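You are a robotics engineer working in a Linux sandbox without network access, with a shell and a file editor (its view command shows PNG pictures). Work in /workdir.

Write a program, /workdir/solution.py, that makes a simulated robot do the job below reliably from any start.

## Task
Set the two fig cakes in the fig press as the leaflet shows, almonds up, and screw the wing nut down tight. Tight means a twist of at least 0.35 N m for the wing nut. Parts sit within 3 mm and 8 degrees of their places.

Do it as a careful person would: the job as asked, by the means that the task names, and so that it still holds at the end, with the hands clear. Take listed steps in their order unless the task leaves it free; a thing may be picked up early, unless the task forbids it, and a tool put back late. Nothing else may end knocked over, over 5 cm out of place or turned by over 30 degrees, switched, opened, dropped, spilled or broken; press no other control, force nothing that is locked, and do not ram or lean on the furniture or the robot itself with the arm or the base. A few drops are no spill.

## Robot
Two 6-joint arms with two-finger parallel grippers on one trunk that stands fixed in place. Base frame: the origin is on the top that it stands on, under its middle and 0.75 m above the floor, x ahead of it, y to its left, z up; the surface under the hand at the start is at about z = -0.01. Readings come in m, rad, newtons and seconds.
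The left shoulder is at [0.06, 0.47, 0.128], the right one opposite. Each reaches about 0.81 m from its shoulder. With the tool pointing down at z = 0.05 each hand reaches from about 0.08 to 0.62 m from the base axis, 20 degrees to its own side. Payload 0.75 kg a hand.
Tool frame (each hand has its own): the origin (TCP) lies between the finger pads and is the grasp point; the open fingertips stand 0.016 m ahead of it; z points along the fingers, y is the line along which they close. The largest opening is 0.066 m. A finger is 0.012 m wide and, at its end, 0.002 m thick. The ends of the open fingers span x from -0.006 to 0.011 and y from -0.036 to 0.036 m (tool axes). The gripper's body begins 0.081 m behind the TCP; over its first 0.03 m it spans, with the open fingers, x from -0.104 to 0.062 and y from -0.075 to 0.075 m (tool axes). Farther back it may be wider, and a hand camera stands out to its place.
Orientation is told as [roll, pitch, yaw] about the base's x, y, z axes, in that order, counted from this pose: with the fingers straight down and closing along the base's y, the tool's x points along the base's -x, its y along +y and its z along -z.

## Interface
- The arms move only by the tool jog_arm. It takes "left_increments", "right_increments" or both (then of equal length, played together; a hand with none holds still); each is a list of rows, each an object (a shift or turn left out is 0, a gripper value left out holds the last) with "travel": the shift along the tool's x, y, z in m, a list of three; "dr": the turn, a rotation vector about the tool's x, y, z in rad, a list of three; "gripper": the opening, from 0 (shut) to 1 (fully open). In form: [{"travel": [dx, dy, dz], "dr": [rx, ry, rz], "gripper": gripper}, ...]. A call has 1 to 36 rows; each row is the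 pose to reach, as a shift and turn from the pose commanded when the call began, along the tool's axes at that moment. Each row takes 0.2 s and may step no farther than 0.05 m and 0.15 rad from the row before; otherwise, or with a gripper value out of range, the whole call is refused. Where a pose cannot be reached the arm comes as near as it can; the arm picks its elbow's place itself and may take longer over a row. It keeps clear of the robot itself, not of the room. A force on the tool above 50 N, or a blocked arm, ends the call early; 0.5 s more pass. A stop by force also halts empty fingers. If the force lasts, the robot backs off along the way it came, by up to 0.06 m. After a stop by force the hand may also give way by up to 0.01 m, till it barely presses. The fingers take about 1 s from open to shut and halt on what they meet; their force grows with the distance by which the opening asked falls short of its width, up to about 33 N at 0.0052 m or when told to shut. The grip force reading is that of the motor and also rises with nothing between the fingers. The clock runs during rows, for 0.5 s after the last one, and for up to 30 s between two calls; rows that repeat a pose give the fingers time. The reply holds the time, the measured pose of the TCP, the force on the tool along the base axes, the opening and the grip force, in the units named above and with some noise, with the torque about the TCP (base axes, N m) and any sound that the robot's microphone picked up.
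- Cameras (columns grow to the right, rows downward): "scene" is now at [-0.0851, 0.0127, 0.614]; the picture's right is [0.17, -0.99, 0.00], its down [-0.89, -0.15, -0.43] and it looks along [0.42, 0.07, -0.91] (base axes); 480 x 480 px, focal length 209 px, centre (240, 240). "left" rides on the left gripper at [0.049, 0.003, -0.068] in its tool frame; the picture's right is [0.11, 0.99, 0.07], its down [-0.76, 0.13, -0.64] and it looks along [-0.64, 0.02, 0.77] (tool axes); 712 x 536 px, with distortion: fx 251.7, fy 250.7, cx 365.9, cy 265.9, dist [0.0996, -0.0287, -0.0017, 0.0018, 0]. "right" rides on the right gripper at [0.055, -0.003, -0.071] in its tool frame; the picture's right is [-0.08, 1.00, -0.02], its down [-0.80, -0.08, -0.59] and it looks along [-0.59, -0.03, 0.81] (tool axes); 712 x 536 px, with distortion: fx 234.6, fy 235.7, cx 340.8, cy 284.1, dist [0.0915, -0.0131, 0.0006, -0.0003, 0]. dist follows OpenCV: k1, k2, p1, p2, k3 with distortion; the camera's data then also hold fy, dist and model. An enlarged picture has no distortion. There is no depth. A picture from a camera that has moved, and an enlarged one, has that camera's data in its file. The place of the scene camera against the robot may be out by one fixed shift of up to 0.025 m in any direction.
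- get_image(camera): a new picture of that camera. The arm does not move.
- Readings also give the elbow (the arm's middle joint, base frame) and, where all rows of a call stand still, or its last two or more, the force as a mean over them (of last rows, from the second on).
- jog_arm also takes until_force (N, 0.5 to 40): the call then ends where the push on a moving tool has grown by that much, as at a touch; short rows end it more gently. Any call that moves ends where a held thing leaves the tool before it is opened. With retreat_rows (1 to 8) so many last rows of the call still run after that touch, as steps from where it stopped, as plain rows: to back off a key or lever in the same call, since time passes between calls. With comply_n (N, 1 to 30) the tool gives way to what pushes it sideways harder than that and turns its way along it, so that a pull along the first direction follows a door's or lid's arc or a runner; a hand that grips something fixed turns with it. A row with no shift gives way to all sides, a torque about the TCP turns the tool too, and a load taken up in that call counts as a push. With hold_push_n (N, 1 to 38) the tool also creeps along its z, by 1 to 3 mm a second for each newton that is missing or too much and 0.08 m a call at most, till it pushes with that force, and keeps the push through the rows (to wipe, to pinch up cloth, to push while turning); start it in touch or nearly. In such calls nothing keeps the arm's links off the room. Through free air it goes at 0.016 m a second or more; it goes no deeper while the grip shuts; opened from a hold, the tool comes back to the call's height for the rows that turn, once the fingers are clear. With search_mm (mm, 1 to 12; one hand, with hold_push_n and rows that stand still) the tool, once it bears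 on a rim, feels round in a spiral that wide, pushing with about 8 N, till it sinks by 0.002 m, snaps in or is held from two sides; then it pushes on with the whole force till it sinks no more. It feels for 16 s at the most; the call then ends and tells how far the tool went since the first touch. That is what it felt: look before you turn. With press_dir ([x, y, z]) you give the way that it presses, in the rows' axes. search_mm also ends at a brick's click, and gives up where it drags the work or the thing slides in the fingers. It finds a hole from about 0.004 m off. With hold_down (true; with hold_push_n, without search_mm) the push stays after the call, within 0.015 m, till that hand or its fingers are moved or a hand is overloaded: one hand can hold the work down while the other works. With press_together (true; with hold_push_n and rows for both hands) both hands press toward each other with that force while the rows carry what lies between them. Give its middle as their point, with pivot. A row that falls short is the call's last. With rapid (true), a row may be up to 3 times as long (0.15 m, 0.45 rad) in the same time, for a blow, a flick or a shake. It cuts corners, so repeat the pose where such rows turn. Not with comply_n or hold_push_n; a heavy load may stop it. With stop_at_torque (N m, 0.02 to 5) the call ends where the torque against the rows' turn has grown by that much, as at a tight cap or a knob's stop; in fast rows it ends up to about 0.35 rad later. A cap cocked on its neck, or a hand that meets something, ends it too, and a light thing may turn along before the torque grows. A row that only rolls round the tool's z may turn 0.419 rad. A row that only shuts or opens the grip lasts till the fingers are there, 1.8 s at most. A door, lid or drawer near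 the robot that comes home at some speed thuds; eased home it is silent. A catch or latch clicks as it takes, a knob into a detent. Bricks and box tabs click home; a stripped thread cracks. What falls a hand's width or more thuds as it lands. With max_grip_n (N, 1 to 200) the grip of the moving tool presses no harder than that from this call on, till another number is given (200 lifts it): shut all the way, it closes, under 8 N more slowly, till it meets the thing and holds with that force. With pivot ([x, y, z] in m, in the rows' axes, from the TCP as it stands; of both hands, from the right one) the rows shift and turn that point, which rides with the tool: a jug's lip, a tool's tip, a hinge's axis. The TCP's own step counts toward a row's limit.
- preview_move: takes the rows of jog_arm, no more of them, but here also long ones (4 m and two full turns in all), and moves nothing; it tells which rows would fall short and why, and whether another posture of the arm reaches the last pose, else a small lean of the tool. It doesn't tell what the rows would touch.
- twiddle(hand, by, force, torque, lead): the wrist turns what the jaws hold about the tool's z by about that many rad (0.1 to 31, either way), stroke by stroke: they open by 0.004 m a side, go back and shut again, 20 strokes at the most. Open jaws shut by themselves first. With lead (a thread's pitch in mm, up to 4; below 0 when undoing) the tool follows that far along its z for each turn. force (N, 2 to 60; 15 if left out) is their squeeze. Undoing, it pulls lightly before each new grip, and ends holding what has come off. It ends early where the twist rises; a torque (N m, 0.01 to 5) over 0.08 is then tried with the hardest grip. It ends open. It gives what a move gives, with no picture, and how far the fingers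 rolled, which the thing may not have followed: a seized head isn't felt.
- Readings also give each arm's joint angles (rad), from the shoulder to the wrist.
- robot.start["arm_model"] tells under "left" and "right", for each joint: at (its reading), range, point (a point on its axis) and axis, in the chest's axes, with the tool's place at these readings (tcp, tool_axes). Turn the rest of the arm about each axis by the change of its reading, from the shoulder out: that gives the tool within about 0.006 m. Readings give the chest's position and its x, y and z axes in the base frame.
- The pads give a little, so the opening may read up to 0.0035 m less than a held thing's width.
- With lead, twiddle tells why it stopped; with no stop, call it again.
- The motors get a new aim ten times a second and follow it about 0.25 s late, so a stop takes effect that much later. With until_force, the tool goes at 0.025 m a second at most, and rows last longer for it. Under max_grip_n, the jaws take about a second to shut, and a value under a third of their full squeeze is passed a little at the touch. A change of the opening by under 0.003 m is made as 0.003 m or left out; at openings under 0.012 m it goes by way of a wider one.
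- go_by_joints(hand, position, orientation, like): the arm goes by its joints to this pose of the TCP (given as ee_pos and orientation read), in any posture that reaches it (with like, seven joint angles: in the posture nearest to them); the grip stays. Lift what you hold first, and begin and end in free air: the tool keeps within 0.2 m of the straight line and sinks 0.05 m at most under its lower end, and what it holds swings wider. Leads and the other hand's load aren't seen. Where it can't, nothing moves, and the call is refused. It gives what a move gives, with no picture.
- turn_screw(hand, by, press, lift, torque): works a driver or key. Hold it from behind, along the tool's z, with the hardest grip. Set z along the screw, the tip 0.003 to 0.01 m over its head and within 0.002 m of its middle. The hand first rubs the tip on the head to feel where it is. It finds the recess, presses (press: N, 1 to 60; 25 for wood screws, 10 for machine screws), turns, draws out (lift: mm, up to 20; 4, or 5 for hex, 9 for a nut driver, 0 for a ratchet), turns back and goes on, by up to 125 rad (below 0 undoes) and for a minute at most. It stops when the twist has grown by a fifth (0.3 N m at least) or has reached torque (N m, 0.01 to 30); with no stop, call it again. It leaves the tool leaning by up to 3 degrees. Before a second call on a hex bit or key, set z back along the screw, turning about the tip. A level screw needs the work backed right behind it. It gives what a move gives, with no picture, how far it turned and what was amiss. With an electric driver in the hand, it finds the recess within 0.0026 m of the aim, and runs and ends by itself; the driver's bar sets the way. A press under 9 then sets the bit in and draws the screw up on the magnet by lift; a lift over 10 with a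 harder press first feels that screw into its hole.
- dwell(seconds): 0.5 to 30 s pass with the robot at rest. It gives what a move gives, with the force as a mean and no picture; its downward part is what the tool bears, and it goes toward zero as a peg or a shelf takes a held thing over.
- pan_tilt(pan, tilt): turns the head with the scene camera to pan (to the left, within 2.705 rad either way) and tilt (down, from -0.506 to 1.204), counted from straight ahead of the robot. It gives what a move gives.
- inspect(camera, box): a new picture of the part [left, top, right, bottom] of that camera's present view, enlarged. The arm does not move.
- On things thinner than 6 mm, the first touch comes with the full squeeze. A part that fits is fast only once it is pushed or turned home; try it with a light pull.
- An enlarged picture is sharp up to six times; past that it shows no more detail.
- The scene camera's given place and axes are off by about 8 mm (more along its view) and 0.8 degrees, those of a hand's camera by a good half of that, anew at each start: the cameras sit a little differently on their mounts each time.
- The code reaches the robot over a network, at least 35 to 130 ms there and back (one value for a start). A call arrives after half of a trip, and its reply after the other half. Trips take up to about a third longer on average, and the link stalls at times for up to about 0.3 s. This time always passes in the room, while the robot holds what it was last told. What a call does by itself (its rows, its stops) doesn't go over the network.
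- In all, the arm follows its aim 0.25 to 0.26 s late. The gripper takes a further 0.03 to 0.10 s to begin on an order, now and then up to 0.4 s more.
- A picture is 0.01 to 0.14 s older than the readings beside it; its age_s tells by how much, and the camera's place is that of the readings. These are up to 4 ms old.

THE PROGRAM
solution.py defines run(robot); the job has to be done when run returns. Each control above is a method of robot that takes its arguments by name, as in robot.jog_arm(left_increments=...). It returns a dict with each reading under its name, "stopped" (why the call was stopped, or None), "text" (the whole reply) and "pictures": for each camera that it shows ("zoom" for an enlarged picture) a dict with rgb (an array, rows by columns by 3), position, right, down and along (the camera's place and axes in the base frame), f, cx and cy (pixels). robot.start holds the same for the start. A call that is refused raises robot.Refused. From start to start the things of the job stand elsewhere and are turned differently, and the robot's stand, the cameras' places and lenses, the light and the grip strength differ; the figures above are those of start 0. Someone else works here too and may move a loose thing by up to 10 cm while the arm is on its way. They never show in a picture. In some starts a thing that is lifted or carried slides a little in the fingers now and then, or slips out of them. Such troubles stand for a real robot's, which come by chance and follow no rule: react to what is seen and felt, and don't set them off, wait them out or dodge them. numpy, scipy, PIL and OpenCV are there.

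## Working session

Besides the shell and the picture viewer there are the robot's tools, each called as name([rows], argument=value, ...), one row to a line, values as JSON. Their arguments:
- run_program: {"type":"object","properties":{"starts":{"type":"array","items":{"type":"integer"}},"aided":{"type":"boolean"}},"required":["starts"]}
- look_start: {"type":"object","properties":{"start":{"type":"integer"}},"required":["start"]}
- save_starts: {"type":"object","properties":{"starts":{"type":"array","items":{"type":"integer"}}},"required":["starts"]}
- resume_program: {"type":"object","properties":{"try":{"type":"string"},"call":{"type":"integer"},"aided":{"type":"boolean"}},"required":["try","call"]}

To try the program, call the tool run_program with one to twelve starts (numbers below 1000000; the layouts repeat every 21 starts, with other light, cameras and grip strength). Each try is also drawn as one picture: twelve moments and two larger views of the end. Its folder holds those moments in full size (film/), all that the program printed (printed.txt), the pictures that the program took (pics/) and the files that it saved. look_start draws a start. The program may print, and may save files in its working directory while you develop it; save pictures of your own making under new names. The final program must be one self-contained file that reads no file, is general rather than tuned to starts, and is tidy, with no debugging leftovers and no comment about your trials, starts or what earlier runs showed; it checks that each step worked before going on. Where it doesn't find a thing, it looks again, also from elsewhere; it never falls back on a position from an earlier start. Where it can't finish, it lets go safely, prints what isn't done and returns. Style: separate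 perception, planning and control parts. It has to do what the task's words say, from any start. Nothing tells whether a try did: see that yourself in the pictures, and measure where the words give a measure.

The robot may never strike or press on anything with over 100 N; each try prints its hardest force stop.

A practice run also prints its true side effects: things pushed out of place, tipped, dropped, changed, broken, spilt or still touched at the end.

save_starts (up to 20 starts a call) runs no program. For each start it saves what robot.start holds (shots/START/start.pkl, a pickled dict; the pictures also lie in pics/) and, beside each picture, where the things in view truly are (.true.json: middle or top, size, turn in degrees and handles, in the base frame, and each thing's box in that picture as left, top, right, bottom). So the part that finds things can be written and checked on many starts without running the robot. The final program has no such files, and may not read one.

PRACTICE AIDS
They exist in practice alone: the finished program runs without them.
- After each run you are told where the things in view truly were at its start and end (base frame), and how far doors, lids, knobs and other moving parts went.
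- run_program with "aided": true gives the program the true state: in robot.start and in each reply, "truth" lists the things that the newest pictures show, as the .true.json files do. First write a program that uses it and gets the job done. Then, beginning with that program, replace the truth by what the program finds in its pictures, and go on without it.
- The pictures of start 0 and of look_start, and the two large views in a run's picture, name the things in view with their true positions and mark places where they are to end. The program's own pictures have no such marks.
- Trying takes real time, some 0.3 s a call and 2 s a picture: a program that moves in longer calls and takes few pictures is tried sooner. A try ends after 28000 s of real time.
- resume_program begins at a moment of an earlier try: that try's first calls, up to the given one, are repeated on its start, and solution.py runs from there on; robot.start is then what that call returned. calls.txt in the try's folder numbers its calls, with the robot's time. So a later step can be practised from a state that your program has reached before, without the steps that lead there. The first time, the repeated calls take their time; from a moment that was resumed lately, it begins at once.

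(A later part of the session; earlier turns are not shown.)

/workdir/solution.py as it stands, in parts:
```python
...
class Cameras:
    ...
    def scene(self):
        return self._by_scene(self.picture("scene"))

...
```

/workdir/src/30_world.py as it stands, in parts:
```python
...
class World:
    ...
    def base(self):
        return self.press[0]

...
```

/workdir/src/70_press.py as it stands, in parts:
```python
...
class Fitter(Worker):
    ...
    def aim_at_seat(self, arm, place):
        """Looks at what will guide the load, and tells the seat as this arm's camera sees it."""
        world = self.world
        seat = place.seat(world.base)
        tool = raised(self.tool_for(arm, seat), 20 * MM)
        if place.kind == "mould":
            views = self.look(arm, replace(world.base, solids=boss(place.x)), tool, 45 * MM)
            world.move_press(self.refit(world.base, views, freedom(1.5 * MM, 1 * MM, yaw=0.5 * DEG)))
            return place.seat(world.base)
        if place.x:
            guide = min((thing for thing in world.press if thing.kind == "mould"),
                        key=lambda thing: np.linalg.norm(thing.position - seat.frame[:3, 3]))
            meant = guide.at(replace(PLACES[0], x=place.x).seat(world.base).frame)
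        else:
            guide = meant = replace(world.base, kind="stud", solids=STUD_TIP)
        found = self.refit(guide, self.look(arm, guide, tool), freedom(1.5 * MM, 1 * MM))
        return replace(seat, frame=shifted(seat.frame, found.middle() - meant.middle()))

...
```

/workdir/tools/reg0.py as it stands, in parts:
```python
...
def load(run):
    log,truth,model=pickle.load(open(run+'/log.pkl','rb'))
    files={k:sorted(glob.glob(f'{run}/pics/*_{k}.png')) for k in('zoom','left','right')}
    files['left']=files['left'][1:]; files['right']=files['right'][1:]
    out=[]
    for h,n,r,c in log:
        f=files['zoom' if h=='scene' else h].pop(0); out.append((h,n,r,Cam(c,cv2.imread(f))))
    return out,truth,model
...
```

run_program(starts=[341,342,343,344,345,346,347,348,349,350,351,358], aided=false)

```text
start 341: the program ran to its end; ended at 1486 s after 1238 calls; force stops 0; side effects: none; picture: runs/047_start341/film.png
truly, at the start (base frame, m): press base middle [0.142, 0.02, 0.076], turned -95.0 degrees; steel mould middle [0.117, 0.328, 0.016], turned -62.0 degrees; fig cake middle [0.307, 0.242, 0.017], turned -8.0 degrees; wooden follower middle [0.277, -0.097, 0.015], turned -109.0 degrees; steel mould middle [0.09, 0.23, 0.016], turned -134.0 degrees; fig cake middle [0.298, 0.149, 0.017], turned 9.0 degrees; wooden follower middle [0.235, -0.263, 0.015], turned -39.0 degrees; press bar middle [0.327, -0.174, 0.001], turned -99.0 degrees; press spring middle [0.134, -0.173, 0.015], turned -115.0 degrees; brass washer middle [0.133, -0.237, 0.015], turned -106.0 degrees; wing nut middle [0.126, -0.302, 0.013], turned -37.0 degrees; fig board middle [0.301, 0.194, -0.002], turned -80.0 degrees; peg board middle [0.133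, -0.237, 0.004], turned -91.0 degrees; leaflet middle [0.498, 0.332, 0.121], turned -92.0 degrees; stoneware crock middle [0.415, -0.457, 0.06], turned -145.0 degrees
truly, at the end (base frame, m): press base middle [0.142, 0.021, 0.076], turned -96.0 degrees; steel mould middle [0.15, 0.09, 0.044], turned 45.0 degrees; wooden follower middle [0.15, 0.09, 0.077], turned -96.0 degrees; steel mould middle [0.135, -0.047, 0.044], turned -124.0 degrees; wooden follower middle [0.136, -0.047, 0.076], turned -96.0 degrees; press bar middle [0.143, 0.021, 0.096], turned -96.0 degrees; press spring middle [0.143, 0.021, 0.12], turned -123.0 degrees; brass washer middle [0.143, 0.021, 0.137], turned -97.0 degrees; wing nut middle [0.142, 0.021, 0.153], turned 89.0 degrees; stoneware crock middle [0.415, -0.457, 0.06], turned -145.0 degrees; leaflet middle [0.498, 0.332, 0.121], turned -92.0 degrees; peg board middle [0.133, -0.237, 0.004], turned -91.0 degrees; fig board middle [0.301, 0.194, -0.002], turned -80.0 degrees
Setback: the follower slipped out of the left hand.
Setback: the follower is not where it was expected.
Done: the press is assembled and its nut is tight.

start 342: the program ran to its end; ended at 1508 s after 1246 calls; force stops 0; side effects: none; picture: runs/047_start342/film.png
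truly, at the start (base frame, m): press base middle [0.262, 0.089, 0.077], turned -89.0 degrees; steel mould middle [0.081, 0.314, 0.017], turned -93.0 degrees; fig cake middle [0.29, 0.467, 0.018], turned 3.0 degrees; wooden follower middle [0.234, -0.147, 0.016], turned -134.0 degrees; steel mould middle [0.172, 0.328, 0.017], turned -115.0 degrees; fig cake middle [0.271, 0.381, 0.018], turned -73.0 degrees; wooden follower middle [0.359, -0.105, 0.016], turned 18.0 degrees; press bar middle [0.486, -0.032, 0.002], turned -98.0 degrees; press spring middle [0.101, -0.101, 0.016], turned -35.0 degrees; brass washer middle [0.093, -0.159, 0.015], turned -76.0 degrees; wing nut middle [0.073, -0.236, 0.014], turned -117.0 degrees; peg board middle [0.093, -0.159, 0.005], turned -85.0 degrees; fig board middle [0.277, 0.418, -0.002], turned -86.0 degrees; leaflet middle [0.536, 0.462, 0.13], turned -95.0 degrees; stoneware crock middle [0.581, -0.303, 0.069], turned -82.0 degrees
truly, at the end (base frame, m): press base middle [0.323, 0.151, 0.077], turned -89.0 degrees; steel mould middle [0.324, 0.08, 0.045], turned -137.0 degrees; wooden follower middle [0.324, 0.08, 0.078], turned 91.0 degrees; steel mould middle [0.322, 0.222, 0.045], turned -22.0 degrees; wooden follower middle [0.322, 0.221, 0.078], turned 91.0 degrees; press bar middle [0.323, 0.151, 0.098], turned -90.0 degrees; press spring middle [0.323, 0.151, 0.122], turned 13.0 degrees; brass washer middle [0.323, 0.151, 0.14], turned -47.0 degrees; wing nut middle [0.323, 0.151, 0.155], turned -170.0 degrees; fig board middle [0.277, 0.418, -0.002], turned -86.0 degrees; leaflet middle [0.536, 0.462, 0.13], turned -95.0 degrees
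Done: the press is assembled and its nut is tight.

start 343: the program ran to its end; ended at 1371 s after 1094 calls; force stops 0; side effects: none; picture: runs/047_start343/film.png
truly, at the start (base frame, m): press base middle [0.18, 0.083, 0.084], turned -98.0 degrees; steel mould middle [0.039, 0.314, 0.021], turned -62.0 degrees; fig cake middle [0.214, -0.206, 0.02], turned 111.0 degrees; wooden follower middle [0.31, -0.083, 0.02], turned -85.0 degrees; steel mould middle [0.252, 0.319, 0.021], turned -66.0 degrees; fig cake middle [0.198, -0.13, 0.02], turned 126.0 degrees; wooden follower middle [0.394, -0.215, 0.02], turned -6.0 degrees; press bar middle [0.387, -0.045, 0.006], turned -104.0 degrees; press spring middle [0.356, 0.216, 0.02], turned 104.0 degrees; brass washer middle [0.354, 0.255, 0.02], turned 104.0 degrees; wing nut middle [0.345, 0.33, 0.018], turned -53.0 degrees; fig board middle [0.199, -0.173, 0.001], turned 91.0 degrees; peg board middle [0.354, 0.255, 0.009], turned 92.0 degrees; leaflet middle [0.584, 0.355, 0.12], turned -92.0 degrees; stoneware crock middle [0.585, -0.284, 0.068], turned -77.0 degrees
truly, at the end (base frame, m): press base middle [0.179, 0.084, 0.084], turned -98.0 degrees; steel mould middle [0.169, 0.013, 0.051], turned -115.0 degrees; fig cake middle [0.167, 0.013, 0.046], turned 139.0 degrees; wooden follower middle [0.19, 0.156, 0.084], turned -98.0 degrees; steel mould middle [0.189, 0.157, 0.051], turned 2.0 degrees; fig cake middle [0.188, 0.156, 0.046], turned 138.0 degrees; wooden follower middle [0.169, 0.013, 0.085], turned 82.0 degrees; press bar middle [0.18, 0.084, 0.105], turned -98.0 degrees; press spring middle [0.179, 0.084, 0.13], turned 81.0 degrees; brass washer middle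 [0.179, 0.084, 0.148], turned 66.0 degrees; wing nut middle [0.179, 0.084, 0.164], turned -119.0 degrees; peg board middle [0.354, 0.255, 0.009], turned 92.0 degrees; leaflet middle [0.584, 0.355, 0.12], turned -92.0 degrees; fig board middle [0.199, -0.173, 0.001], turned 91.0 degrees
Done: the press is assembled and its nut is tight.

start 344: the program ran to its end; ended at 1332 s after 1103 calls; force stops 0; side effects: none; picture: runs/047_start344/film.png
truly, at the start (base frame, m): press base middle [0.217, 0.069, 0.072], turned -95.0 degrees; steel mould middle [0.101, 0.306, 0.016], turned -55.0 degrees; fig cake middle [0.164, -0.14, 0.016], turned 153.0 degrees; wooden follower middle [0.173, 0.332, 0.015], turned -91.0 degrees; steel mould middle [0.313, -0.149, 0.016], turned -77.0 degrees; fig cake middle [0.164, -0.231, 0.016], turned 48.0 degrees; wooden follower middle [0.3, -0.24, 0.015], turned -49.0 degrees; press bar middle [0.391, -0.117, 0.002], turned -102.0 degrees; press spring middle [0.319, 0.422, 0.015], turned 88.0 degrees; brass washer middle [0.325, 0.346, 0.014], turned 85.0 degrees; wing nut middle [0.355, 0.281, 0.013], turned 94.0 degrees; peg board middle [0.325, 0.346, 0.005], turned -81.0 degrees; fig board middle [0.153, -0.185, -0.002], turned -87.0 degrees; leaflet middle [0.517, 0.387, 0.129], turned -100.0 degrees; stoneware crock middle [0.62, -0.318, 0.066], turned -100.0 degrees
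truly, at the end (base frame, m): press base middle [0.215, 0.071, 0.072], turned -96.0 degrees; steel mould middle [0.221, 0.137, 0.042], turned 59.0 degrees; fig cake middle [0.223, 0.137, 0.039], turned 167.0 degrees; wooden follower middle [0.221, 0.137, 0.074], turned 85.0 degrees; steel mould middle [0.208, 0.005, 0.042], turned 82.0 degrees; fig cake middle [0.208, 0.005, 0.038], turned 54.0 degrees; wooden follower middle [0.209, 0.005, 0.073], turned -95.0 degrees; press bar middle [0.215, 0.071, 0.092], turned -95.0 degrees; press spring middle [0.215, 0.072, 0.115], turned 40.0 degrees; brass washer middle [0.215, 0.072, 0.131], turned 49.0 degrees; wing nut middle [0.215, 0.071, 0.146], turned 176.0 degrees; peg board middle [0.325, 0.349, 0.005], turned -81.0 degrees; leaflet middle [0.517, 0.387, 0.129], turned -100.0 degrees; fig board middle [0.153, -0.185, -0.002], turned -87.0 degrees
Setback: the mould is not where it was expected.
Done: the press is assembled and its nut is tight.

start 345: the program ran to its end; ended at 1441 s after 1200 calls; force stops 0; side effects: none; picture: runs/047_start345/film.png
truly, at the start (base frame, m): press base middle [0.27, 0.064, 0.084], turned -103.0 degrees; steel mould middle [0.09, 0.328, 0.023], turned -64.0 degrees; fig cake middle [0.15, -0.287, 0.024], turned -132.0 degrees; wooden follower middle [0.341, -0.142, 0.022], turned -130.0 degrees; steel mould middle [0.272, 0.303, 0.023], turned -54.0 degrees; fig cake middle [0.22, -0.211, 0.024], turned 163.0 degrees; wooden follower middle [0.428, -0.201, 0.022], turned -25.0 degrees; press bar middle [0.467, -0.056, 0.008], turned -89.0 degrees; press spring middle [0.449, 0.233, 0.022], turned -59.0 degrees; brass washer middle [0.445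, 0.315, 0.022], turned 66.0 degrees; wing nut middle [0.452, 0.368, 0.02], turned 158.0 degrees; peg board middle [0.445, 0.315, 0.011], turned 82.0 degrees; fig board middle [0.185, -0.251, 0.004], turned 61.0 degrees; leaflet middle [0.666, 0.286, 0.128], turned -87.0 degrees; stoneware crock middle [0.684, -0.316, 0.077], turned -112.0 degrees
truly, at the end (base frame, m): press base middle [0.267, 0.068, 0.084], turned -105.0 degrees; steel mould middle [0.285, 0.137, 0.051], turned 56.0 degrees; fig cake middle [0.249, -0.001, 0.047], turned 6.0 degrees; wooden follower middle [0.285, 0.136, 0.084], turned -105.0 degrees; steel mould middle [0.249, -0.001, 0.051], turned -173.0 degrees; fig cake middle [0.285, 0.137, 0.047], turned 129.0 degrees; wooden follower middle [0.248, -0.001, 0.084], turned 75.0 degrees; press bar middle [0.267, 0.068, 0.105], turned -105.0 degrees; press spring middle [0.268, 0.068, 0.129], turned -94.0 degrees; brass washer middle [0.267, 0.067, 0.147], turned -100.0 degrees; wing nut middle [0.267, 0.068, 0.162], turned -9.0 degrees; fig board middle [0.185, -0.251, 0.004], turned 61.0 degrees; peg board middle [0.445, 0.315, 0.011], turned 82.0 degrees
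Done: the press is assembled and its nut is tight.

start 346: the program ran to its end; ended at 1370 s after 1159 calls; force stops 0; side effects: none; picture: runs/047_start346/film.png
truly, at the start (base frame, m): press base middle [0.139, 0.027, 0.082], turned -103.0 degrees; steel mould middle [0.18, 0.3, 0.018], turned -85.0 degrees; fig cake middle [0.311, 0.316, 0.018], turned -24.0 degrees; wooden follower middle [0.289, -0.062, 0.017], turned -146.0 degrees; steel mould middle [0.282, 0.077, 0.018], turned -108.0 degrees; fig cake middle [0.267, 0.234, 0.018], turned 103.0 degrees; wooden follower middle [0.297, -0.258, 0.017], turned -65.0 degrees; press bar middle [0.408, -0.131, 0.002], turned -100.0 degrees; press spring middle [0.094, -0.173, 0.017], turned -102.0 degrees; brass washer middle [0.052, -0.234, 0.017], turned 55.0 degrees; wing nut middle [0.021, -0.312, 0.015], turned -21.0 degrees; leaflet middle [0.469, 0.268, 0.128], turned -99.0 degrees; fig board middle [0.29, 0.266, -0.002], turned -99.0 degrees; peg board middle [0.052, -0.234, 0.006], turned -113.0 degrees; stoneware crock middle [0.477, -0.489, 0.07], turned -50.0 degrees
truly, at the end (base frame, m): press base middle [0.14, 0.028, 0.082], turned -104.0 degrees; steel mould middle [0.158, 0.101, 0.048], turned -98.0 degrees; wooden follower middle [0.158, 0.101, 0.083], turned -104.0 degrees; steel mould middle [0.123, -0.044, 0.048], turned 163.0 degrees; wooden follower middle [0.123, -0.044, 0.083], turned -104.0 degrees; press bar middle [0.14, 0.027, 0.105], turned -104.0 degrees; press spring middle [0.14, 0.029, 0.13], turned -146.0 degrees; brass washer middle [0.141, 0.029, 0.149], turned 40.0 degrees; wing nut middle [0.14, 0.028, 0.166], turned -95.0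 degrees; stoneware crock middle [0.477, -0.489, 0.07], turned -50.0 degrees; fig board middle [0.29, 0.266, -0.002], turned -99.0 degrees; leaflet middle [0.469, 0.268, 0.128], turned -99.0 degrees; peg board middle [0.052, -0.235, 0.006], turned -114.0 degrees
Done: the press is assembled and its nut is tight.

start 347: the program ran to its end; ended at 1504 s after 1200 calls; force stops 0; side effects: none; picture: runs/047_start347/film.png
truly, at the start (base frame, m): press base middle [0.162, -0.001, 0.075], turned -96.0 degrees; steel mould middle [0.167, 0.341, 0.019], turned -139.0 degrees; fig cake middle [0.03, -0.211, 0.019], turned 78.0 degrees; wooden follower middle [0.265, -0.183, 0.018], turned -126.0 degrees; steel mould middle [0.145, 0.247, 0.019], turned -100.0 degrees; fig cake middle [-0.031, -0.304, 0.019], turned 35.0 degrees; wooden follower middle [0.193, -0.273, 0.018], turned -13.0 degrees; press bar middle [0.379, -0.14, 0.005], turned -123.0 degrees; press spring middle [0.262, 0.301, 0.018], turned -16.0 degrees; brass washer middle [0.294, 0.251, 0.018], turned 99.0 degrees; wing nut middle [0.316, 0.199, 0.016], turned 106.0 degrees; leaflet middle [0.497, 0.266, 0.129], turned -107.0 degrees; peg board middle [0.294, 0.251, 0.008], turned -81.0 degrees; fig board middle [-0.005, -0.247, 0.001], turned -119.0 degrees
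truly, at the end (base frame, m): press base middle [0.17, 0.004, 0.075], turned -100.0 degrees; steel mould middle [0.182, 0.068, 0.045], turned -45.0 degrees; fig cake middle [0.182, 0.069, 0.041], turned -104.0 degrees; wooden follower middle [0.182, 0.068, 0.076], turned -101.0 degrees; steel mould middle [0.159, -0.06, 0.045], turned -96.0 degrees; fig cake middle [0.158, -0.06, 0.041], turned -40.0 degrees; wooden follower middle [0.158, -0.06, 0.076], turned 79.0 degrees; press bar middle [0.17, 0.004, 0.094], turned -101.0 degrees; press spring middle [0.17, 0.004, 0.116], turned -54.0 degrees; brass washer middle [0.17, 0.004, 0.133], turned 57.0 degrees; wing nut middle [0.17, 0.004, 0.147], turned -121.0 degrees; stoneware crock middle [0.367, -0.54, 0.072], turned -126.0 degrees; peg board middle [0.295, 0.251, 0.008], turned -81.0 degrees; leaflet middle [0.497, 0.266, 0.129], turned -107.0 degrees
Setback: the bar slipped out of the right hand.
Done: the press is assembled and its nut is tight.

start 348: the program ran to its end; ended at 1491 s after 1252 calls; force stops 0; side effects: none; picture: runs/047_start348/film.png
truly, at the start (base frame, m): press base middle [0.227, 0.045, 0.079], turned -109.0 degrees; steel mould middle [0.228, 0.377, 0.017], turned -141.0 degrees; fig cake middle [0.454, 0.263, 0.017], turned -107.0 degrees; wooden follower middle [0.291, -0.13, 0.016], turned -144.0 degrees; steel mould middle [0.28, 0.273, 0.017], turned -104.0 degrees; fig cake middle [0.423, 0.17, 0.017], turned -89.0 degrees; wooden follower middle [0.3, -0.243, 0.016], turned 5.0 degrees; press bar middle [0.441, -0.122, 0.002], turned -71.0 degrees; press spring middle [0.137, -0.116, 0.016], turned 36.0 degrees; brass washer middle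 [0.114, -0.198, 0.016], turned 85.0 degrees; wing nut middle [0.1, -0.259, 0.014], turned -47.0 degrees; fig board middle [0.445, 0.227, -0.002], turned -96.0 degrees; peg board middle [0.114, -0.198, 0.005], turned -113.0 degrees; leaflet middle [0.653, 0.228, 0.115], turned -112.0 degrees; stoneware crock middle [0.457, -0.501, 0.06], turned -117.0 degrees
truly, at the end (base frame, m): press base middle [0.229, 0.043, 0.079], turned -111.0 degrees; steel mould middle [0.254, 0.111, 0.046], turned -87.0 degrees; wooden follower middle [0.254, 0.11, 0.08], turned -111.0 degrees; steel mould middle [0.203, -0.025, 0.046], turned 145.0 degrees; wooden follower middle [0.203, -0.024, 0.08], turned 70.0 degrees; press bar middle [0.229, 0.043, 0.101], turned -111.0 degrees; press spring middle [0.23, 0.043, 0.126], turned 30.0 degrees; brass washer middle [0.229, 0.043, 0.144], turned 76.0 degrees; wing nut middle [0.229, 0.043, 0.16], turned 122.0 degrees; stoneware crock middle [0.457, -0.501, 0.06], turned -117.0 degrees; peg board middle [0.114, -0.198, 0.005], turned -113.0 degrees
Done: the press is assembled and its nut is tight.

start 349: the program ran to its end; ended at 1600 s after 1291 calls; force stops 0; side effects: none; picture: runs/047_start349/film.png
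truly, at the start (base frame, m): press base middle [0.255, 0.1, 0.076], turned -83.0 degrees; steel mould middle [0.192, -0.233, 0.016], turned -108.0 degrees; fig cake middle [0.292, 0.374, 0.016], turned 83.0 degrees; wooden follower middle [0.206, -0.122, 0.015], turned -100.0 degrees; steel mould middle [0.188, 0.318, 0.016], turned -81.0 degrees; fig cake middle [0.326, 0.305, 0.016], turned -92.0 degrees; wooden follower middle [0.104, 0.338, 0.015], turned -15.0 degrees; press bar middle [0.385, -0.089, 0.001], turned -114.0 degrees; press spring middle [0.12, -0.101, 0.015], turned 14.0 degrees; brass washer middle [0.105, -0.165, 0.014], turned 94.0 degrees; wing nut middle [0.073, -0.224, 0.013], turned 68.0 degrees; stoneware crock middle [0.517, -0.367, 0.062], turned -104.0 degrees; fig board middle [0.312, 0.342, -0.003], turned -88.0 degrees; leaflet middle [0.543, 0.382, 0.131], turned -79.0 degrees
truly, at the end (base frame, m): press base middle [0.257, 0.098, 0.076], turned -84.0 degrees; steel mould middle [0.265, 0.028, 0.044], turned 63.0 degrees; wooden follower middle [0.266, 0.029, 0.077], turned -84.0 degrees; steel mould middle [0.251, 0.167, 0.044], turned 14.0 degrees; wooden follower middle [0.25, 0.167, 0.077], turned -84.0 degrees; press bar middle [0.258, 0.099, 0.097], turned -84.0 degrees; press spring middle [0.258, 0.097, 0.121], turned 50.0 degrees; brass washer middle [0.258, 0.098, 0.138], turned 127.0 degrees; wing nut middle [0.257, 0.098, 0.154], turned -51.0 degrees; fig board middle [0.312, 0.342, -0.003], turned -88.0 degrees; leaflet middle [0.543, 0.382, 0.131], turned -79.0 degrees; stoneware crock middle [0.517, -0.367, 0.062], turned -104.0 degrees
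Setback: the follower slipped out of the left hand.
Done: the press is assembled and its nut is tight.

start 350: the program ran to its end; ended at 1370 s after 1127 calls; force stops 0; side effects: none; picture: runs/047_start350/film.png
truly, at the start (base frame, m): press base middle [0.214, 0.113, 0.074], turned -93.0 degrees; steel mould middle [0.312, -0.096, 0.015], turned -125.0 degrees; fig cake middle [0.362, 0.4, 0.015], turned -19.0 degrees; wooden follower middle [0.217, 0.353, 0.014], turned -147.0 degrees; steel mould middle [0.112, 0.3, 0.015], turned -86.0 degrees; fig cake middle [0.353, 0.33, 0.015], turned 107.0 degrees; wooden follower middle [0.308, -0.181, 0.014], turned 9.0 degrees; press bar middle [0.417, -0.09, 0.001], turned -88.0 degrees; press spring middle [0.183, -0.06, 0.014], turned -171.0 degrees; brass washer middle [0.18, -0.137, 0.014], turned -107.0 degrees; wing nut middle [0.177, -0.22, 0.012], turned -45.0 degrees; peg board middle [0.18, -0.137, 0.004], turned -89.0 degrees; fig board middle [0.35, 0.364, -0.003], turned -93.0 degrees; leaflet middle [0.574, 0.372, 0.12], turned -97.0 degrees; stoneware crock middle [0.544, -0.406, 0.065], turned -115.0 degrees
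truly, at the end (base frame, m): press base middle [0.212, 0.111, 0.074], turned -97.0 degrees; steel mould middle [0.204, 0.043, 0.043], turned -176.0 degrees; wooden follower middle [0.221, 0.177, 0.075], turned 83.0 degrees; steel mould middle [0.22, 0.178, 0.043], turned 27.0 degrees; wooden follower middle [0.205, 0.044, 0.074], turned 83.0 degrees; press bar middle [0.213, 0.11, 0.094], turned -97.0 degrees; press spring middle [0.212, 0.11, 0.117], turned -89.0 degrees; brass washer middle [0.212, 0.11, 0.134], turned -102.0 degrees; wing nut middle [0.212, 0.111, 0.149], turned -130.0 degrees; fig board middle [0.35, 0.364, -0.003], turned -94.0 degrees; stoneware crock middle [0.544, -0.406, 0.065], turned -115.0 degrees; leaflet middle [0.574, 0.372, 0.12], turned -97.0 degrees
Setback: the mould is not where it was expected.
Done: the press is assembled and its nut is tight.

start 351: the program ran to its end; ended at 1394 s after 1206 calls; force stops 0; side effects: none; picture: runs/047_start351/film.png
truly, at the start (base frame, m): press base middle [0.241, 0.06, 0.089], turned -80.0 degrees; steel mould middle [0.035, 0.2, 0.025], turned -48.0 degrees; fig cake middle [0.337, 0.363, 0.025], turned -88.0 degrees; wooden follower middle [0.358, -0.134, 0.024], turned -107.0 degrees; steel mould middle [0.35, -0.221, 0.025], turned -82.0 degrees; fig cake middle [0.287, 0.278, 0.025], turned 153.0 degrees; wooden follower middle [0.154, 0.255, 0.024], turned -33.0 degrees; press bar middle [0.434, -0.054, 0.009], turned -95.0 degrees; press spring middle [0.244, -0.17, 0.024], turned 168.0 degrees; brass washer middle [0.244, -0.258, 0.023], turned 96.0 degrees; wing nut middle [0.234, -0.337, 0.022], turned -92.0 degrees; peg board middle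 [0.244, -0.258, 0.012], turned -95.0 degrees; fig board middle [0.312, 0.318, 0.004], turned -95.0 degrees; leaflet middle [0.528, 0.404, 0.122], turned -68.0 degrees; stoneware crock middle [0.644, -0.339, 0.072], turned -118.0 degrees
truly, at the end (base frame, m): press base middle [0.239, 0.064, 0.089], turned -81.0 degrees; steel mould middle [0.228, 0.138, 0.055], turned 6.0 degrees; wooden follower middle [0.252, -0.01, 0.09], turned -81.0 degrees; steel mould middle [0.251, -0.01, 0.055], turned -74.0 degrees; wooden follower middle [0.228, 0.138, 0.09], turned -81.0 degrees; press bar middle [0.24, 0.064, 0.112], turned -81.0 degrees; press spring middle [0.24, 0.064, 0.137], turned 176.0 degrees; brass washer middle [0.24, 0.063, 0.156], turned 117.0 degrees; wing nut middle [0.239, 0.064, 0.173], turned -52.0 degrees; fig board middle [0.312, 0.318, 0.004], turned -95.0 degrees; leaflet middle [0.528, 0.404, 0.122], turned -68.0 degrees; peg board middle [0.244, -0.259, 0.012], turned -95.0 degrees
Done: the press is assembled and its nut is tight.

start 358: the program ran to its end; ended at 1331 s after 1116 calls; force stops 0; side effects: none; picture: runs/047_start358/film.png
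truly, at the start (base frame, m): press base middle [0.202, 0.14, 0.075], turned -78.0 degrees; steel mould middle [0.314, -0.142, 0.015], turned -54.0 degrees; fig cake middle [0.196, -0.159, 0.015], turned 131.0 degrees; wooden follower middle [0.121, 0.34, 0.014], turned -106.0 degrees; steel mould middle [0.316, -0.063, 0.015], turned -68.0 degrees; fig cake middle [0.195, -0.246, 0.015], turned 70.0 degrees; wooden follower middle [0.03, 0.318, 0.014], turned 10.0 degrees; press bar middle [0.409, -0.091, 0.0], turned -93.0 degrees; press spring middle [0.303, 0.465, 0.014], turned 153.0 degrees; brass washer middle [0.291, 0.41, 0.014], turned -77.0 degrees; wing nut middle [0.319, 0.33, 0.012], turned 109.0 degrees; leaflet middle [0.484, 0.513, 0.121], turned -73.0 degrees; stoneware crock middle [0.539, -0.238, 0.067], turned -89.0 degrees; peg board middle [0.291, 0.41, 0.003], turned -75.0 degrees; fig board middle [0.195, -0.203, -0.004], turned -72.0 degrees
truly, at the end (base frame, m): press base middle [0.209, 0.143, 0.075], turned -82.0 degrees; steel mould middle [0.218, 0.074, 0.043], turned 133.0 degrees; fig cake middle [0.198, 0.212, 0.039], turned 140.0 degrees; wooden follower middle [0.219, 0.073, 0.076], turned -82.0 degrees; steel mould middle [0.199, 0.212, 0.043], turned -121.0 degrees; fig cake middle [0.219, 0.073, 0.039], turned 78.0 degrees; wooden follower middle [0.2, 0.212, 0.076], turned 97.0 degrees; press bar middle [0.209, 0.143, 0.096], turned -82.0 degrees; press spring middle [0.209, 0.143, 0.12], turned 84.0 degrees; brass washer middle [0.209, 0.143, 0.137], turned -103.0 degrees; wing nut middle [0.209, 0.143, 0.153], turned 32.0 degrees; peg board middle [0.291, 0.409, 0.003], turned -75.0 degrees; leaflet middle [0.484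, 0.513, 0.121], turned -73.0 degrees; fig board middle [0.195, -0.203, -0.004], turned -72.0 degrees
Setback: the follower is not where it was expected.
Done: the press is assembled and its nut is tight.
```

```bash
cd /workdir && cat > /tmp/verify.py <<'EOF'
import numpy as np, glob, os, json, cv2
# base(x,y,z,yaw), moulds, followers(x,y,z,yaw), bar(x,y,z,yaw), spring, washer, nut  (mm, from the run's true end state)
E={341:((142,21,76,-96),[(150,90,44),(135,-47,44)],[(150,90,77,-96),(136,-47,76,-96)],(143,21,96,-96),(143,21,120),(143,21,137),(142,21,153)),
342:((323,151,77,-89),[(324,80,45),(322,222,45)],[(324,80,78,91),(322,221,78,91)],(323,151,98,-90),(323,151,122),(323,151,140),(323,151,155)),
343:((179,84,84,-98),[(169,13,51),(189,157,51)],[(169,13,85,82),(190,156,84,-98)],(180,84,105,-98),(179,84,130),(179,84,148),(179,84,164)),
344:((215,71,72,-96),[(221,137,42),(208,5,42)],[(221,137,74,85),(209,5,73,-95)],(215,71,92,-95),(215,72,115),(215,72,131),(215,71,146)),
345:((267,68,84,-105),[(285,137,51),(249,-1,51)],[(285,136,84,-105),(248,-1,84,75)],(267,68,105,-105),(268,68,129),(267,67,147),(267,68,162)),
346:((140,28,82,-104),[(158,101,48),(123,-44,48)],[(158,101,83,-104),(123,-44,83,-104)],(140,27,105,-104),(140,29,130),(141,29,149),(140,28,166)),
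347:((170,4,75,-100),[(182,68,45),(159,-60,45)],[(182,68,76,-101),(158,-60,76,79)],(170,4,94,-101),(170,4,116),(170,4,133),(170,4,147)),
348:((229,43,79,-111),[(254,111,46),(203,-25,46)],[(254,110,80,-111),(203,-24,80,70)],(229,43,101,-111),(230,43,126),(229,43,144),(229,43,160)),
349:((257,98,76,-84),[(265,28,44),(251,167,44)],[(266,29,77,-84),(250,167,77,-84)],(258,99,97,-84),(258,97,121),(258,98,138),(257,98,154)),
350:((212,111,74,-97),[(204,43,43),(220,178,43)],[(205,44,74,83),(221,177,75,83)],(213,110,94,-97),(212,110,117),(212,110,134),(212,111,149)),
351:((239,64,89,-81),[(228,138,55),(251,-10,55)],[(228,138,90,-81),(252,-10,90,-81)],(240,64,112,-81),(240,64,137),(240,63,156),(239,64,173)),
358:((209,143,75,-82),[(218,74,43),(199,212,43)],[(219,73,76,-82),(200,212,76,97)],(209,143,96,-82),(209,143,120),(209,143,137),(209,143,153))}
tiles=[]
for n,(b,M,F,bar,sp,wa,nut) in E.items():
    c=np.array(b[:2],float); u=np.array([np.cos(np.radians(b[3])),np.sin(np.radians(b[3]))]); s=np.linalg.norm(np.subtract(M[0],M[1]))/140
    seat=lambda p:c+u*70*s*np.sign((np.array(p[:2])-c)@u)
    d=[np.linalg.norm(np.array(p[:2])-seat(p)) for p in M+F]+[np.linalg.norm(np.array(p[:2])-c) for p in (bar,sp,wa,nut)]
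    a=[abs((p[3]-b[3]+90)%180-90) for p in F+[bar]]
    print(n,'size %.2f worst offset %.1f mm, worst turn %d deg; heights over base middle / size:'%(s,max(d),max(a)),[round((p[2]-b[2])/s) for p in M+F+[bar,sp,wa,nut]])
    P=sorted(glob.glob('runs/047_start%d/pics/*zoom.json'%n),key=lambda f:int(os.path.basename(f).split('_')[0]))
    for m in M:
        hit=[]
        for f in P:
            j=json.load(open(f)); e=np.array(j['position']); al=np.array(j['along']); v=np.array(m)/1e3-e
            if e[2]<0.5 and np.linalg.norm(np.cross(v,al))<0.034: hit.append(f)
        def almonds(f):
            im=cv2.imread(f[:-5]+'.png'); h,w=im.shape[:2]; return im[h//2-h*3//8:h//2+h*3//8,w//2-h*3//8:w//2+h*3//8]
        tiles.append((n,[almonds(f) for f in hit],[os.path.basename(f).split('_')[0] for f in hit]))
import pickle; pickle.dump(tiles,open('/tmp/tiles.pkl','wb'))
for t in tiles: print(t[0],' '.join(t[2]))
EOF
python3 /tmp/verify.py
```

```text
341 size 0.98 worst offset 1.3 mm, worst turn 0 deg; heights over base middle / size: [-33, -33, 1, 0, 20, 45, 62, 78]
342 size 1.01 worst offset 1.0 mm, worst turn 1 deg; heights over base middle / size: [-32, -32, 1, 1, 21, 44, 62, 77]
343 size 1.04 worst offset 1.0 mm, worst turn 0 deg; heights over base middle / size: [-32, -32, 1, 0, 20, 44, 62, 77]
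344 size 0.95 worst offset 1.0 mm, worst turn 1 deg; heights over base middle / size: [-32, -32, 2, 1, 21, 45, 62, 78]
345 size 1.02 worst offset 1.0 mm, worst turn 0 deg; heights over base middle / size: [-32, -32, 0, 0, 21, 44, 62, 77]
346 size 1.07 worst offset 1.4 mm, worst turn 0 deg; heights over base middle / size: [-32, -32, 1, 1, 22, 45, 63, 79]
347 size 0.93 worst offset 0.7 mm, worst turn 1 deg; heights over base middle / size: [-32, -32, 1, 1, 20, 44, 62, 78]
348 size 1.04 worst offset 1.3 mm, worst turn 1 deg; heights over base middle / size: [-32, -32, 1, 1, 21, 45, 63, 78]
349 size 1.00 worst offset 1.8 mm, worst turn 0 deg; heights over base middle / size: [-32, -32, 1, 1, 21, 45, 62, 78]
350 size 0.97 worst offset 1.6 mm, worst turn 0 deg; heights over base middle / size: [-32, -32, 0, 1, 21, 44, 62, 77]
351 size 1.07 worst offset 1.4 mm, worst turn 0 deg; heights over base middle / size: [-32, -32, 1, 1, 21, 45, 63, 79]
358 size 1.00 worst offset 1.1 mm, worst turn 1 deg; heights over base middle / size: [-32, -32, 1, 1, 21, 45, 62, 78]
341 160 190 606 639
341 736 1231 1240 1247 1257
342 234 513 539 543 619 764 1216
342 159 190
343 242 315 1098 1103
343 168 469 502
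344 168 610
344 280 307 347 507 536 613 1104
345 163 197 1009
345 239 606
346 160 651
346 911 1158 1167 1174 1184
347 159 306 411 613 745
347 299 512 537 1183 1191 1196 1201 1207
348 156 600 627 631
348 234 237 305 724
349 244 272 731 775 1030 1313 1326
349 163
350 272 300 415 443 928 931
350 161 190 345 592 966
351 190 577
351 153 245 274 469 618 621 668 1131 1233 1241
358 233 313 342 746 828 866 897
358 149 157 186 498 531 598
```

```bash
cd /workdir && cat > /tmp/verify2.py <<'EOF'
exec(open('/tmp/verify.py').read().split('tiles=[]')[0])
rows=[]
for n,(b,M,*_) in E.items():
    P=sorted(glob.glob('runs/047_start%d/pics/*zoom.json'%n),key=lambda f:int(os.path.basename(f).split('_')[0])); C=[]
    for f in P:
        j=json.load(open(f)); e=np.array(j['position']); al=np.array(j['along']); k=int(os.path.basename(f).split('_')[0])
        d=[np.linalg.norm(np.cross(np.array(m)/1e3-e,al)) for m in M]
        if e[2]>0.5 or min(d)>0.08 or not 280<k<760: continue
        im=cv2.imread(f[:-5]+'.png'); g=cv2.GaussianBlur(cv2.cvtColor(im,cv2.COLOR_BGR2GRAY),(0,0),1.5); med=cv2.medianBlur(g,81)
        N,lab,st,cen=cv2.connectedComponentsWithStats((g>1.7*med.astype(float)+10).astype(np.uint8))
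        ok=[i for i in range(1,N) if 200<st[i,4]<3500 and st[i,4]>0.45*st[i,2]*st[i,3] and max(st[i,2:4])<2.6*min(st[i,2:4]) and np.linalg.norm(cen[i]-(356,268))<190]
        if len(ok)>=3: C.append((int(np.argmin(d)),min(len(ok),5),k,im,np.median(cen[ok],axis=0)))
    for i in (0,1):
        c=[c for c in C if c[0]==i]
        if not c: rows.append(np.zeros((200,200,3),np.uint8)); continue
        _,_,k,im,cen=max(c,key=lambda c:(min(c[1],4),c[2])); t=cv2.resize(cv2.getRectSubPix(im,(380,380),tuple(map(float,cen))),(200,200),interpolation=cv2.INTER_AREA)
        rows.append(cv2.putText((255*(t/255.)**0.7).astype(np.uint8),'%d #%d'%(n,k),(3,15),0,0.5,(0,255,0),2))
cv2.imwrite('/tmp/v.png',np.vstack([np.hstack(rows[i:i+6]) for i in range(0,24,6)]))
ends=[]
for n,(b,*_) in E.items():
    P=sorted(glob.glob('runs/047_start%d/pics/*zoom.json'%n),key=lambda f:int(os.path.basename(f).split('_')[0]))
    f=[f for f in P if json.load(open(f))['position'][2]<0.5][-1]
    a=cv2.resize(cv2.imread(f[:-5]+'.png')[:,88:624],(200,200),interpolation=cv2.INTER_AREA); s=cv2.imread('runs/047_start%d/film.png'%n)[400:600,1020:1220]
    ends.append(cv2.putText(np.hstack([s,a]),str(n),(3,15),0,0.5,(0,255,0),2))
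cv2.imwrite('/tmp/w.png',np.vstack([np.hstack(ends[i:i+3]) for i in range(0,12,3)]))
EOF
python3 /tmp/verify2.py
```

```text
(no output)
```

View /tmp/v.png

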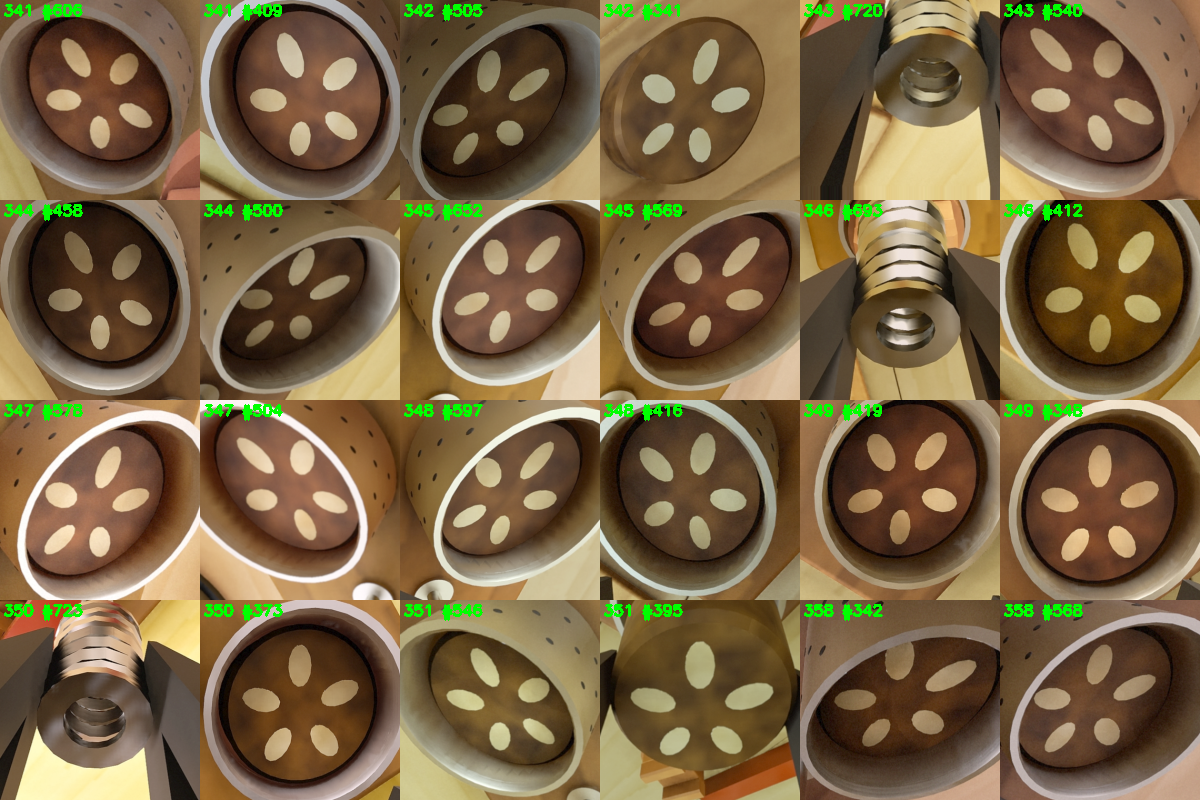

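View /tmp/w.png

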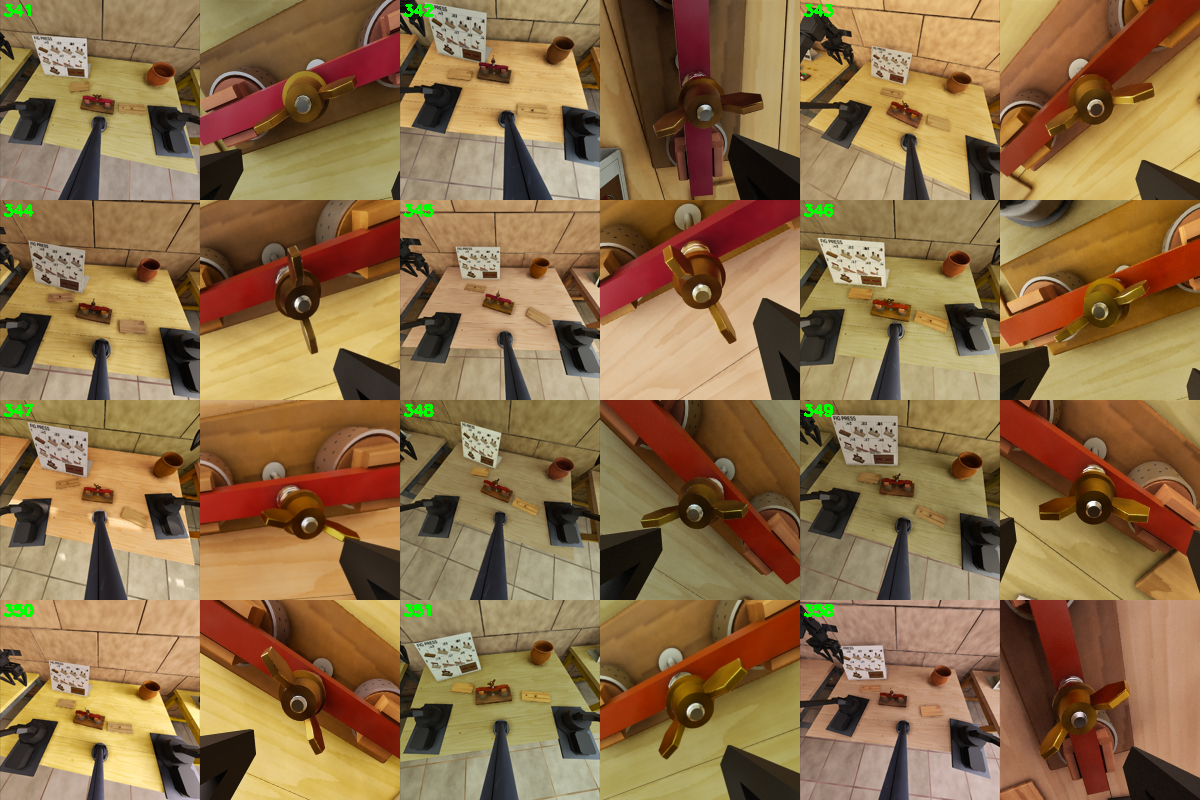

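```bash
cd /workdir && python3 - <<'EOF'
import glob,os,json,cv2,numpy as np
num=lambda f:int(os.path.basename(f).split('_')[0])
rows=[]
for n in (342,343,346,350,351):
    P=[f for f in sorted(glob.glob('runs/047_start%d/pics/*zoom.json'%n),key=num) if json.load(open(f))['position'][2]<0.5]
    lo={342:315,343:300,346:290,350:330,351:300}[n]
    P=[f for f in P if num(f)>=lo][:16]
    rows.append(np.hstack([cv2.putText((255*(cv2.resize(cv2.imread(f[:-5]+'.png')[40:496,128:584],(100,100),interpolation=cv2.INTER_AREA)/255.)**0.7).astype(np.uint8),'%d %d'%(n,num(f)),(2,11),0,0.4,(0,255,0),1) for f in P]))
P=[f for f in sorted(glob.glob('runs/047_start342/pics/*scene.png'),key=num)]
print(P, sorted(os.listdir('runs/047_start342/film')))
F=cv2.imread('runs/047_start342/film.png')
rows.append(np.hstack([cv2.resize(F[r*200:r*200+140,c*320:c*320+260],(266,143)) for r,c in [(0,0),(0,1),(0,2),(0,3),(1,0),(1,1)]]+[np.zeros((143,4,3),np.uint8)]))
cv2.imwrite('/tmp/v.png',np.vstack(rows))
EOF
cmp solution.py runs/047_start341/solution.py && echo same
```

```text
['runs/047_start342/pics/000_scene.png', 'runs/047_start342/pics/006_scene.png', 'runs/047_start342/pics/097_scene.png'] ['00_0s.png', '01_37s.png', '02_93s.png', '03_166s.png', '04_259s.png', '05_357s.png', '06_547s.png', '07_749s.png', '08_922s.png', '09_1076s.png', '10_1327s.png', '11_1508s.png']
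same
```

View /tmp/v.png

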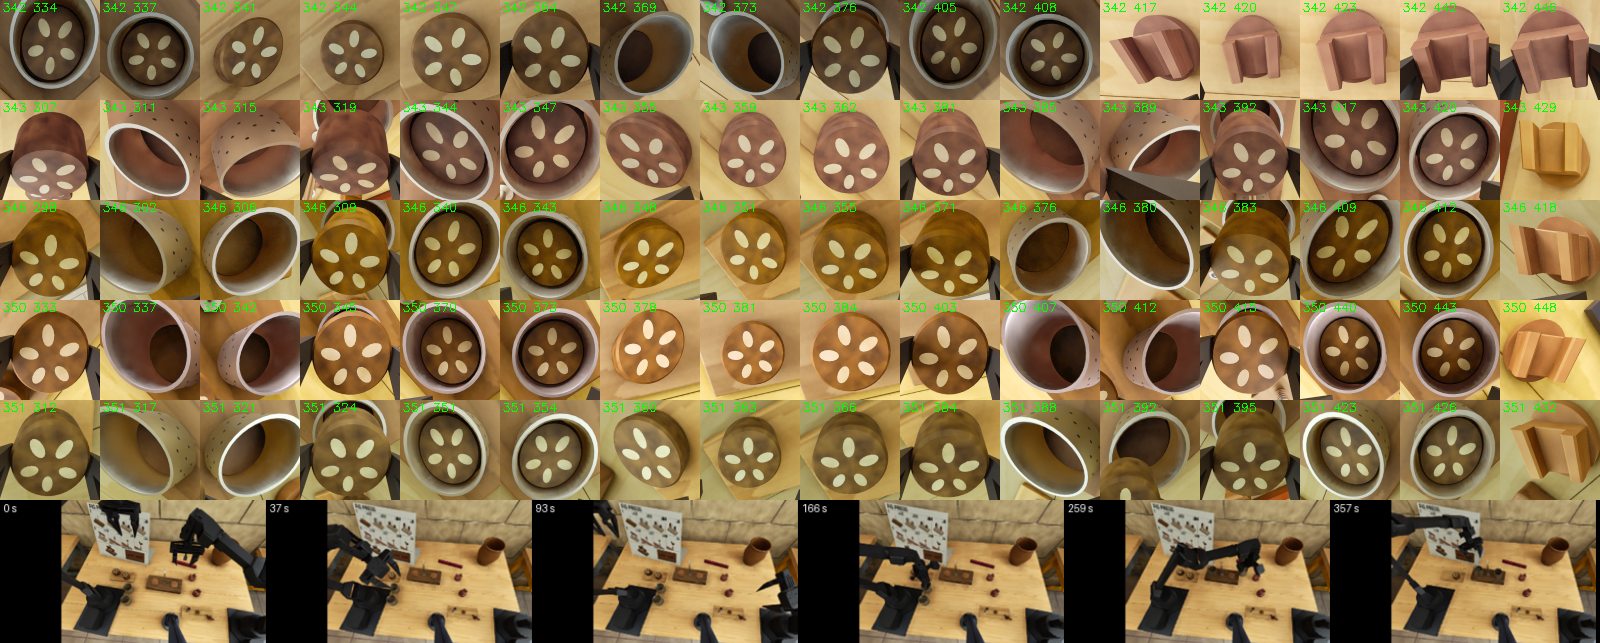

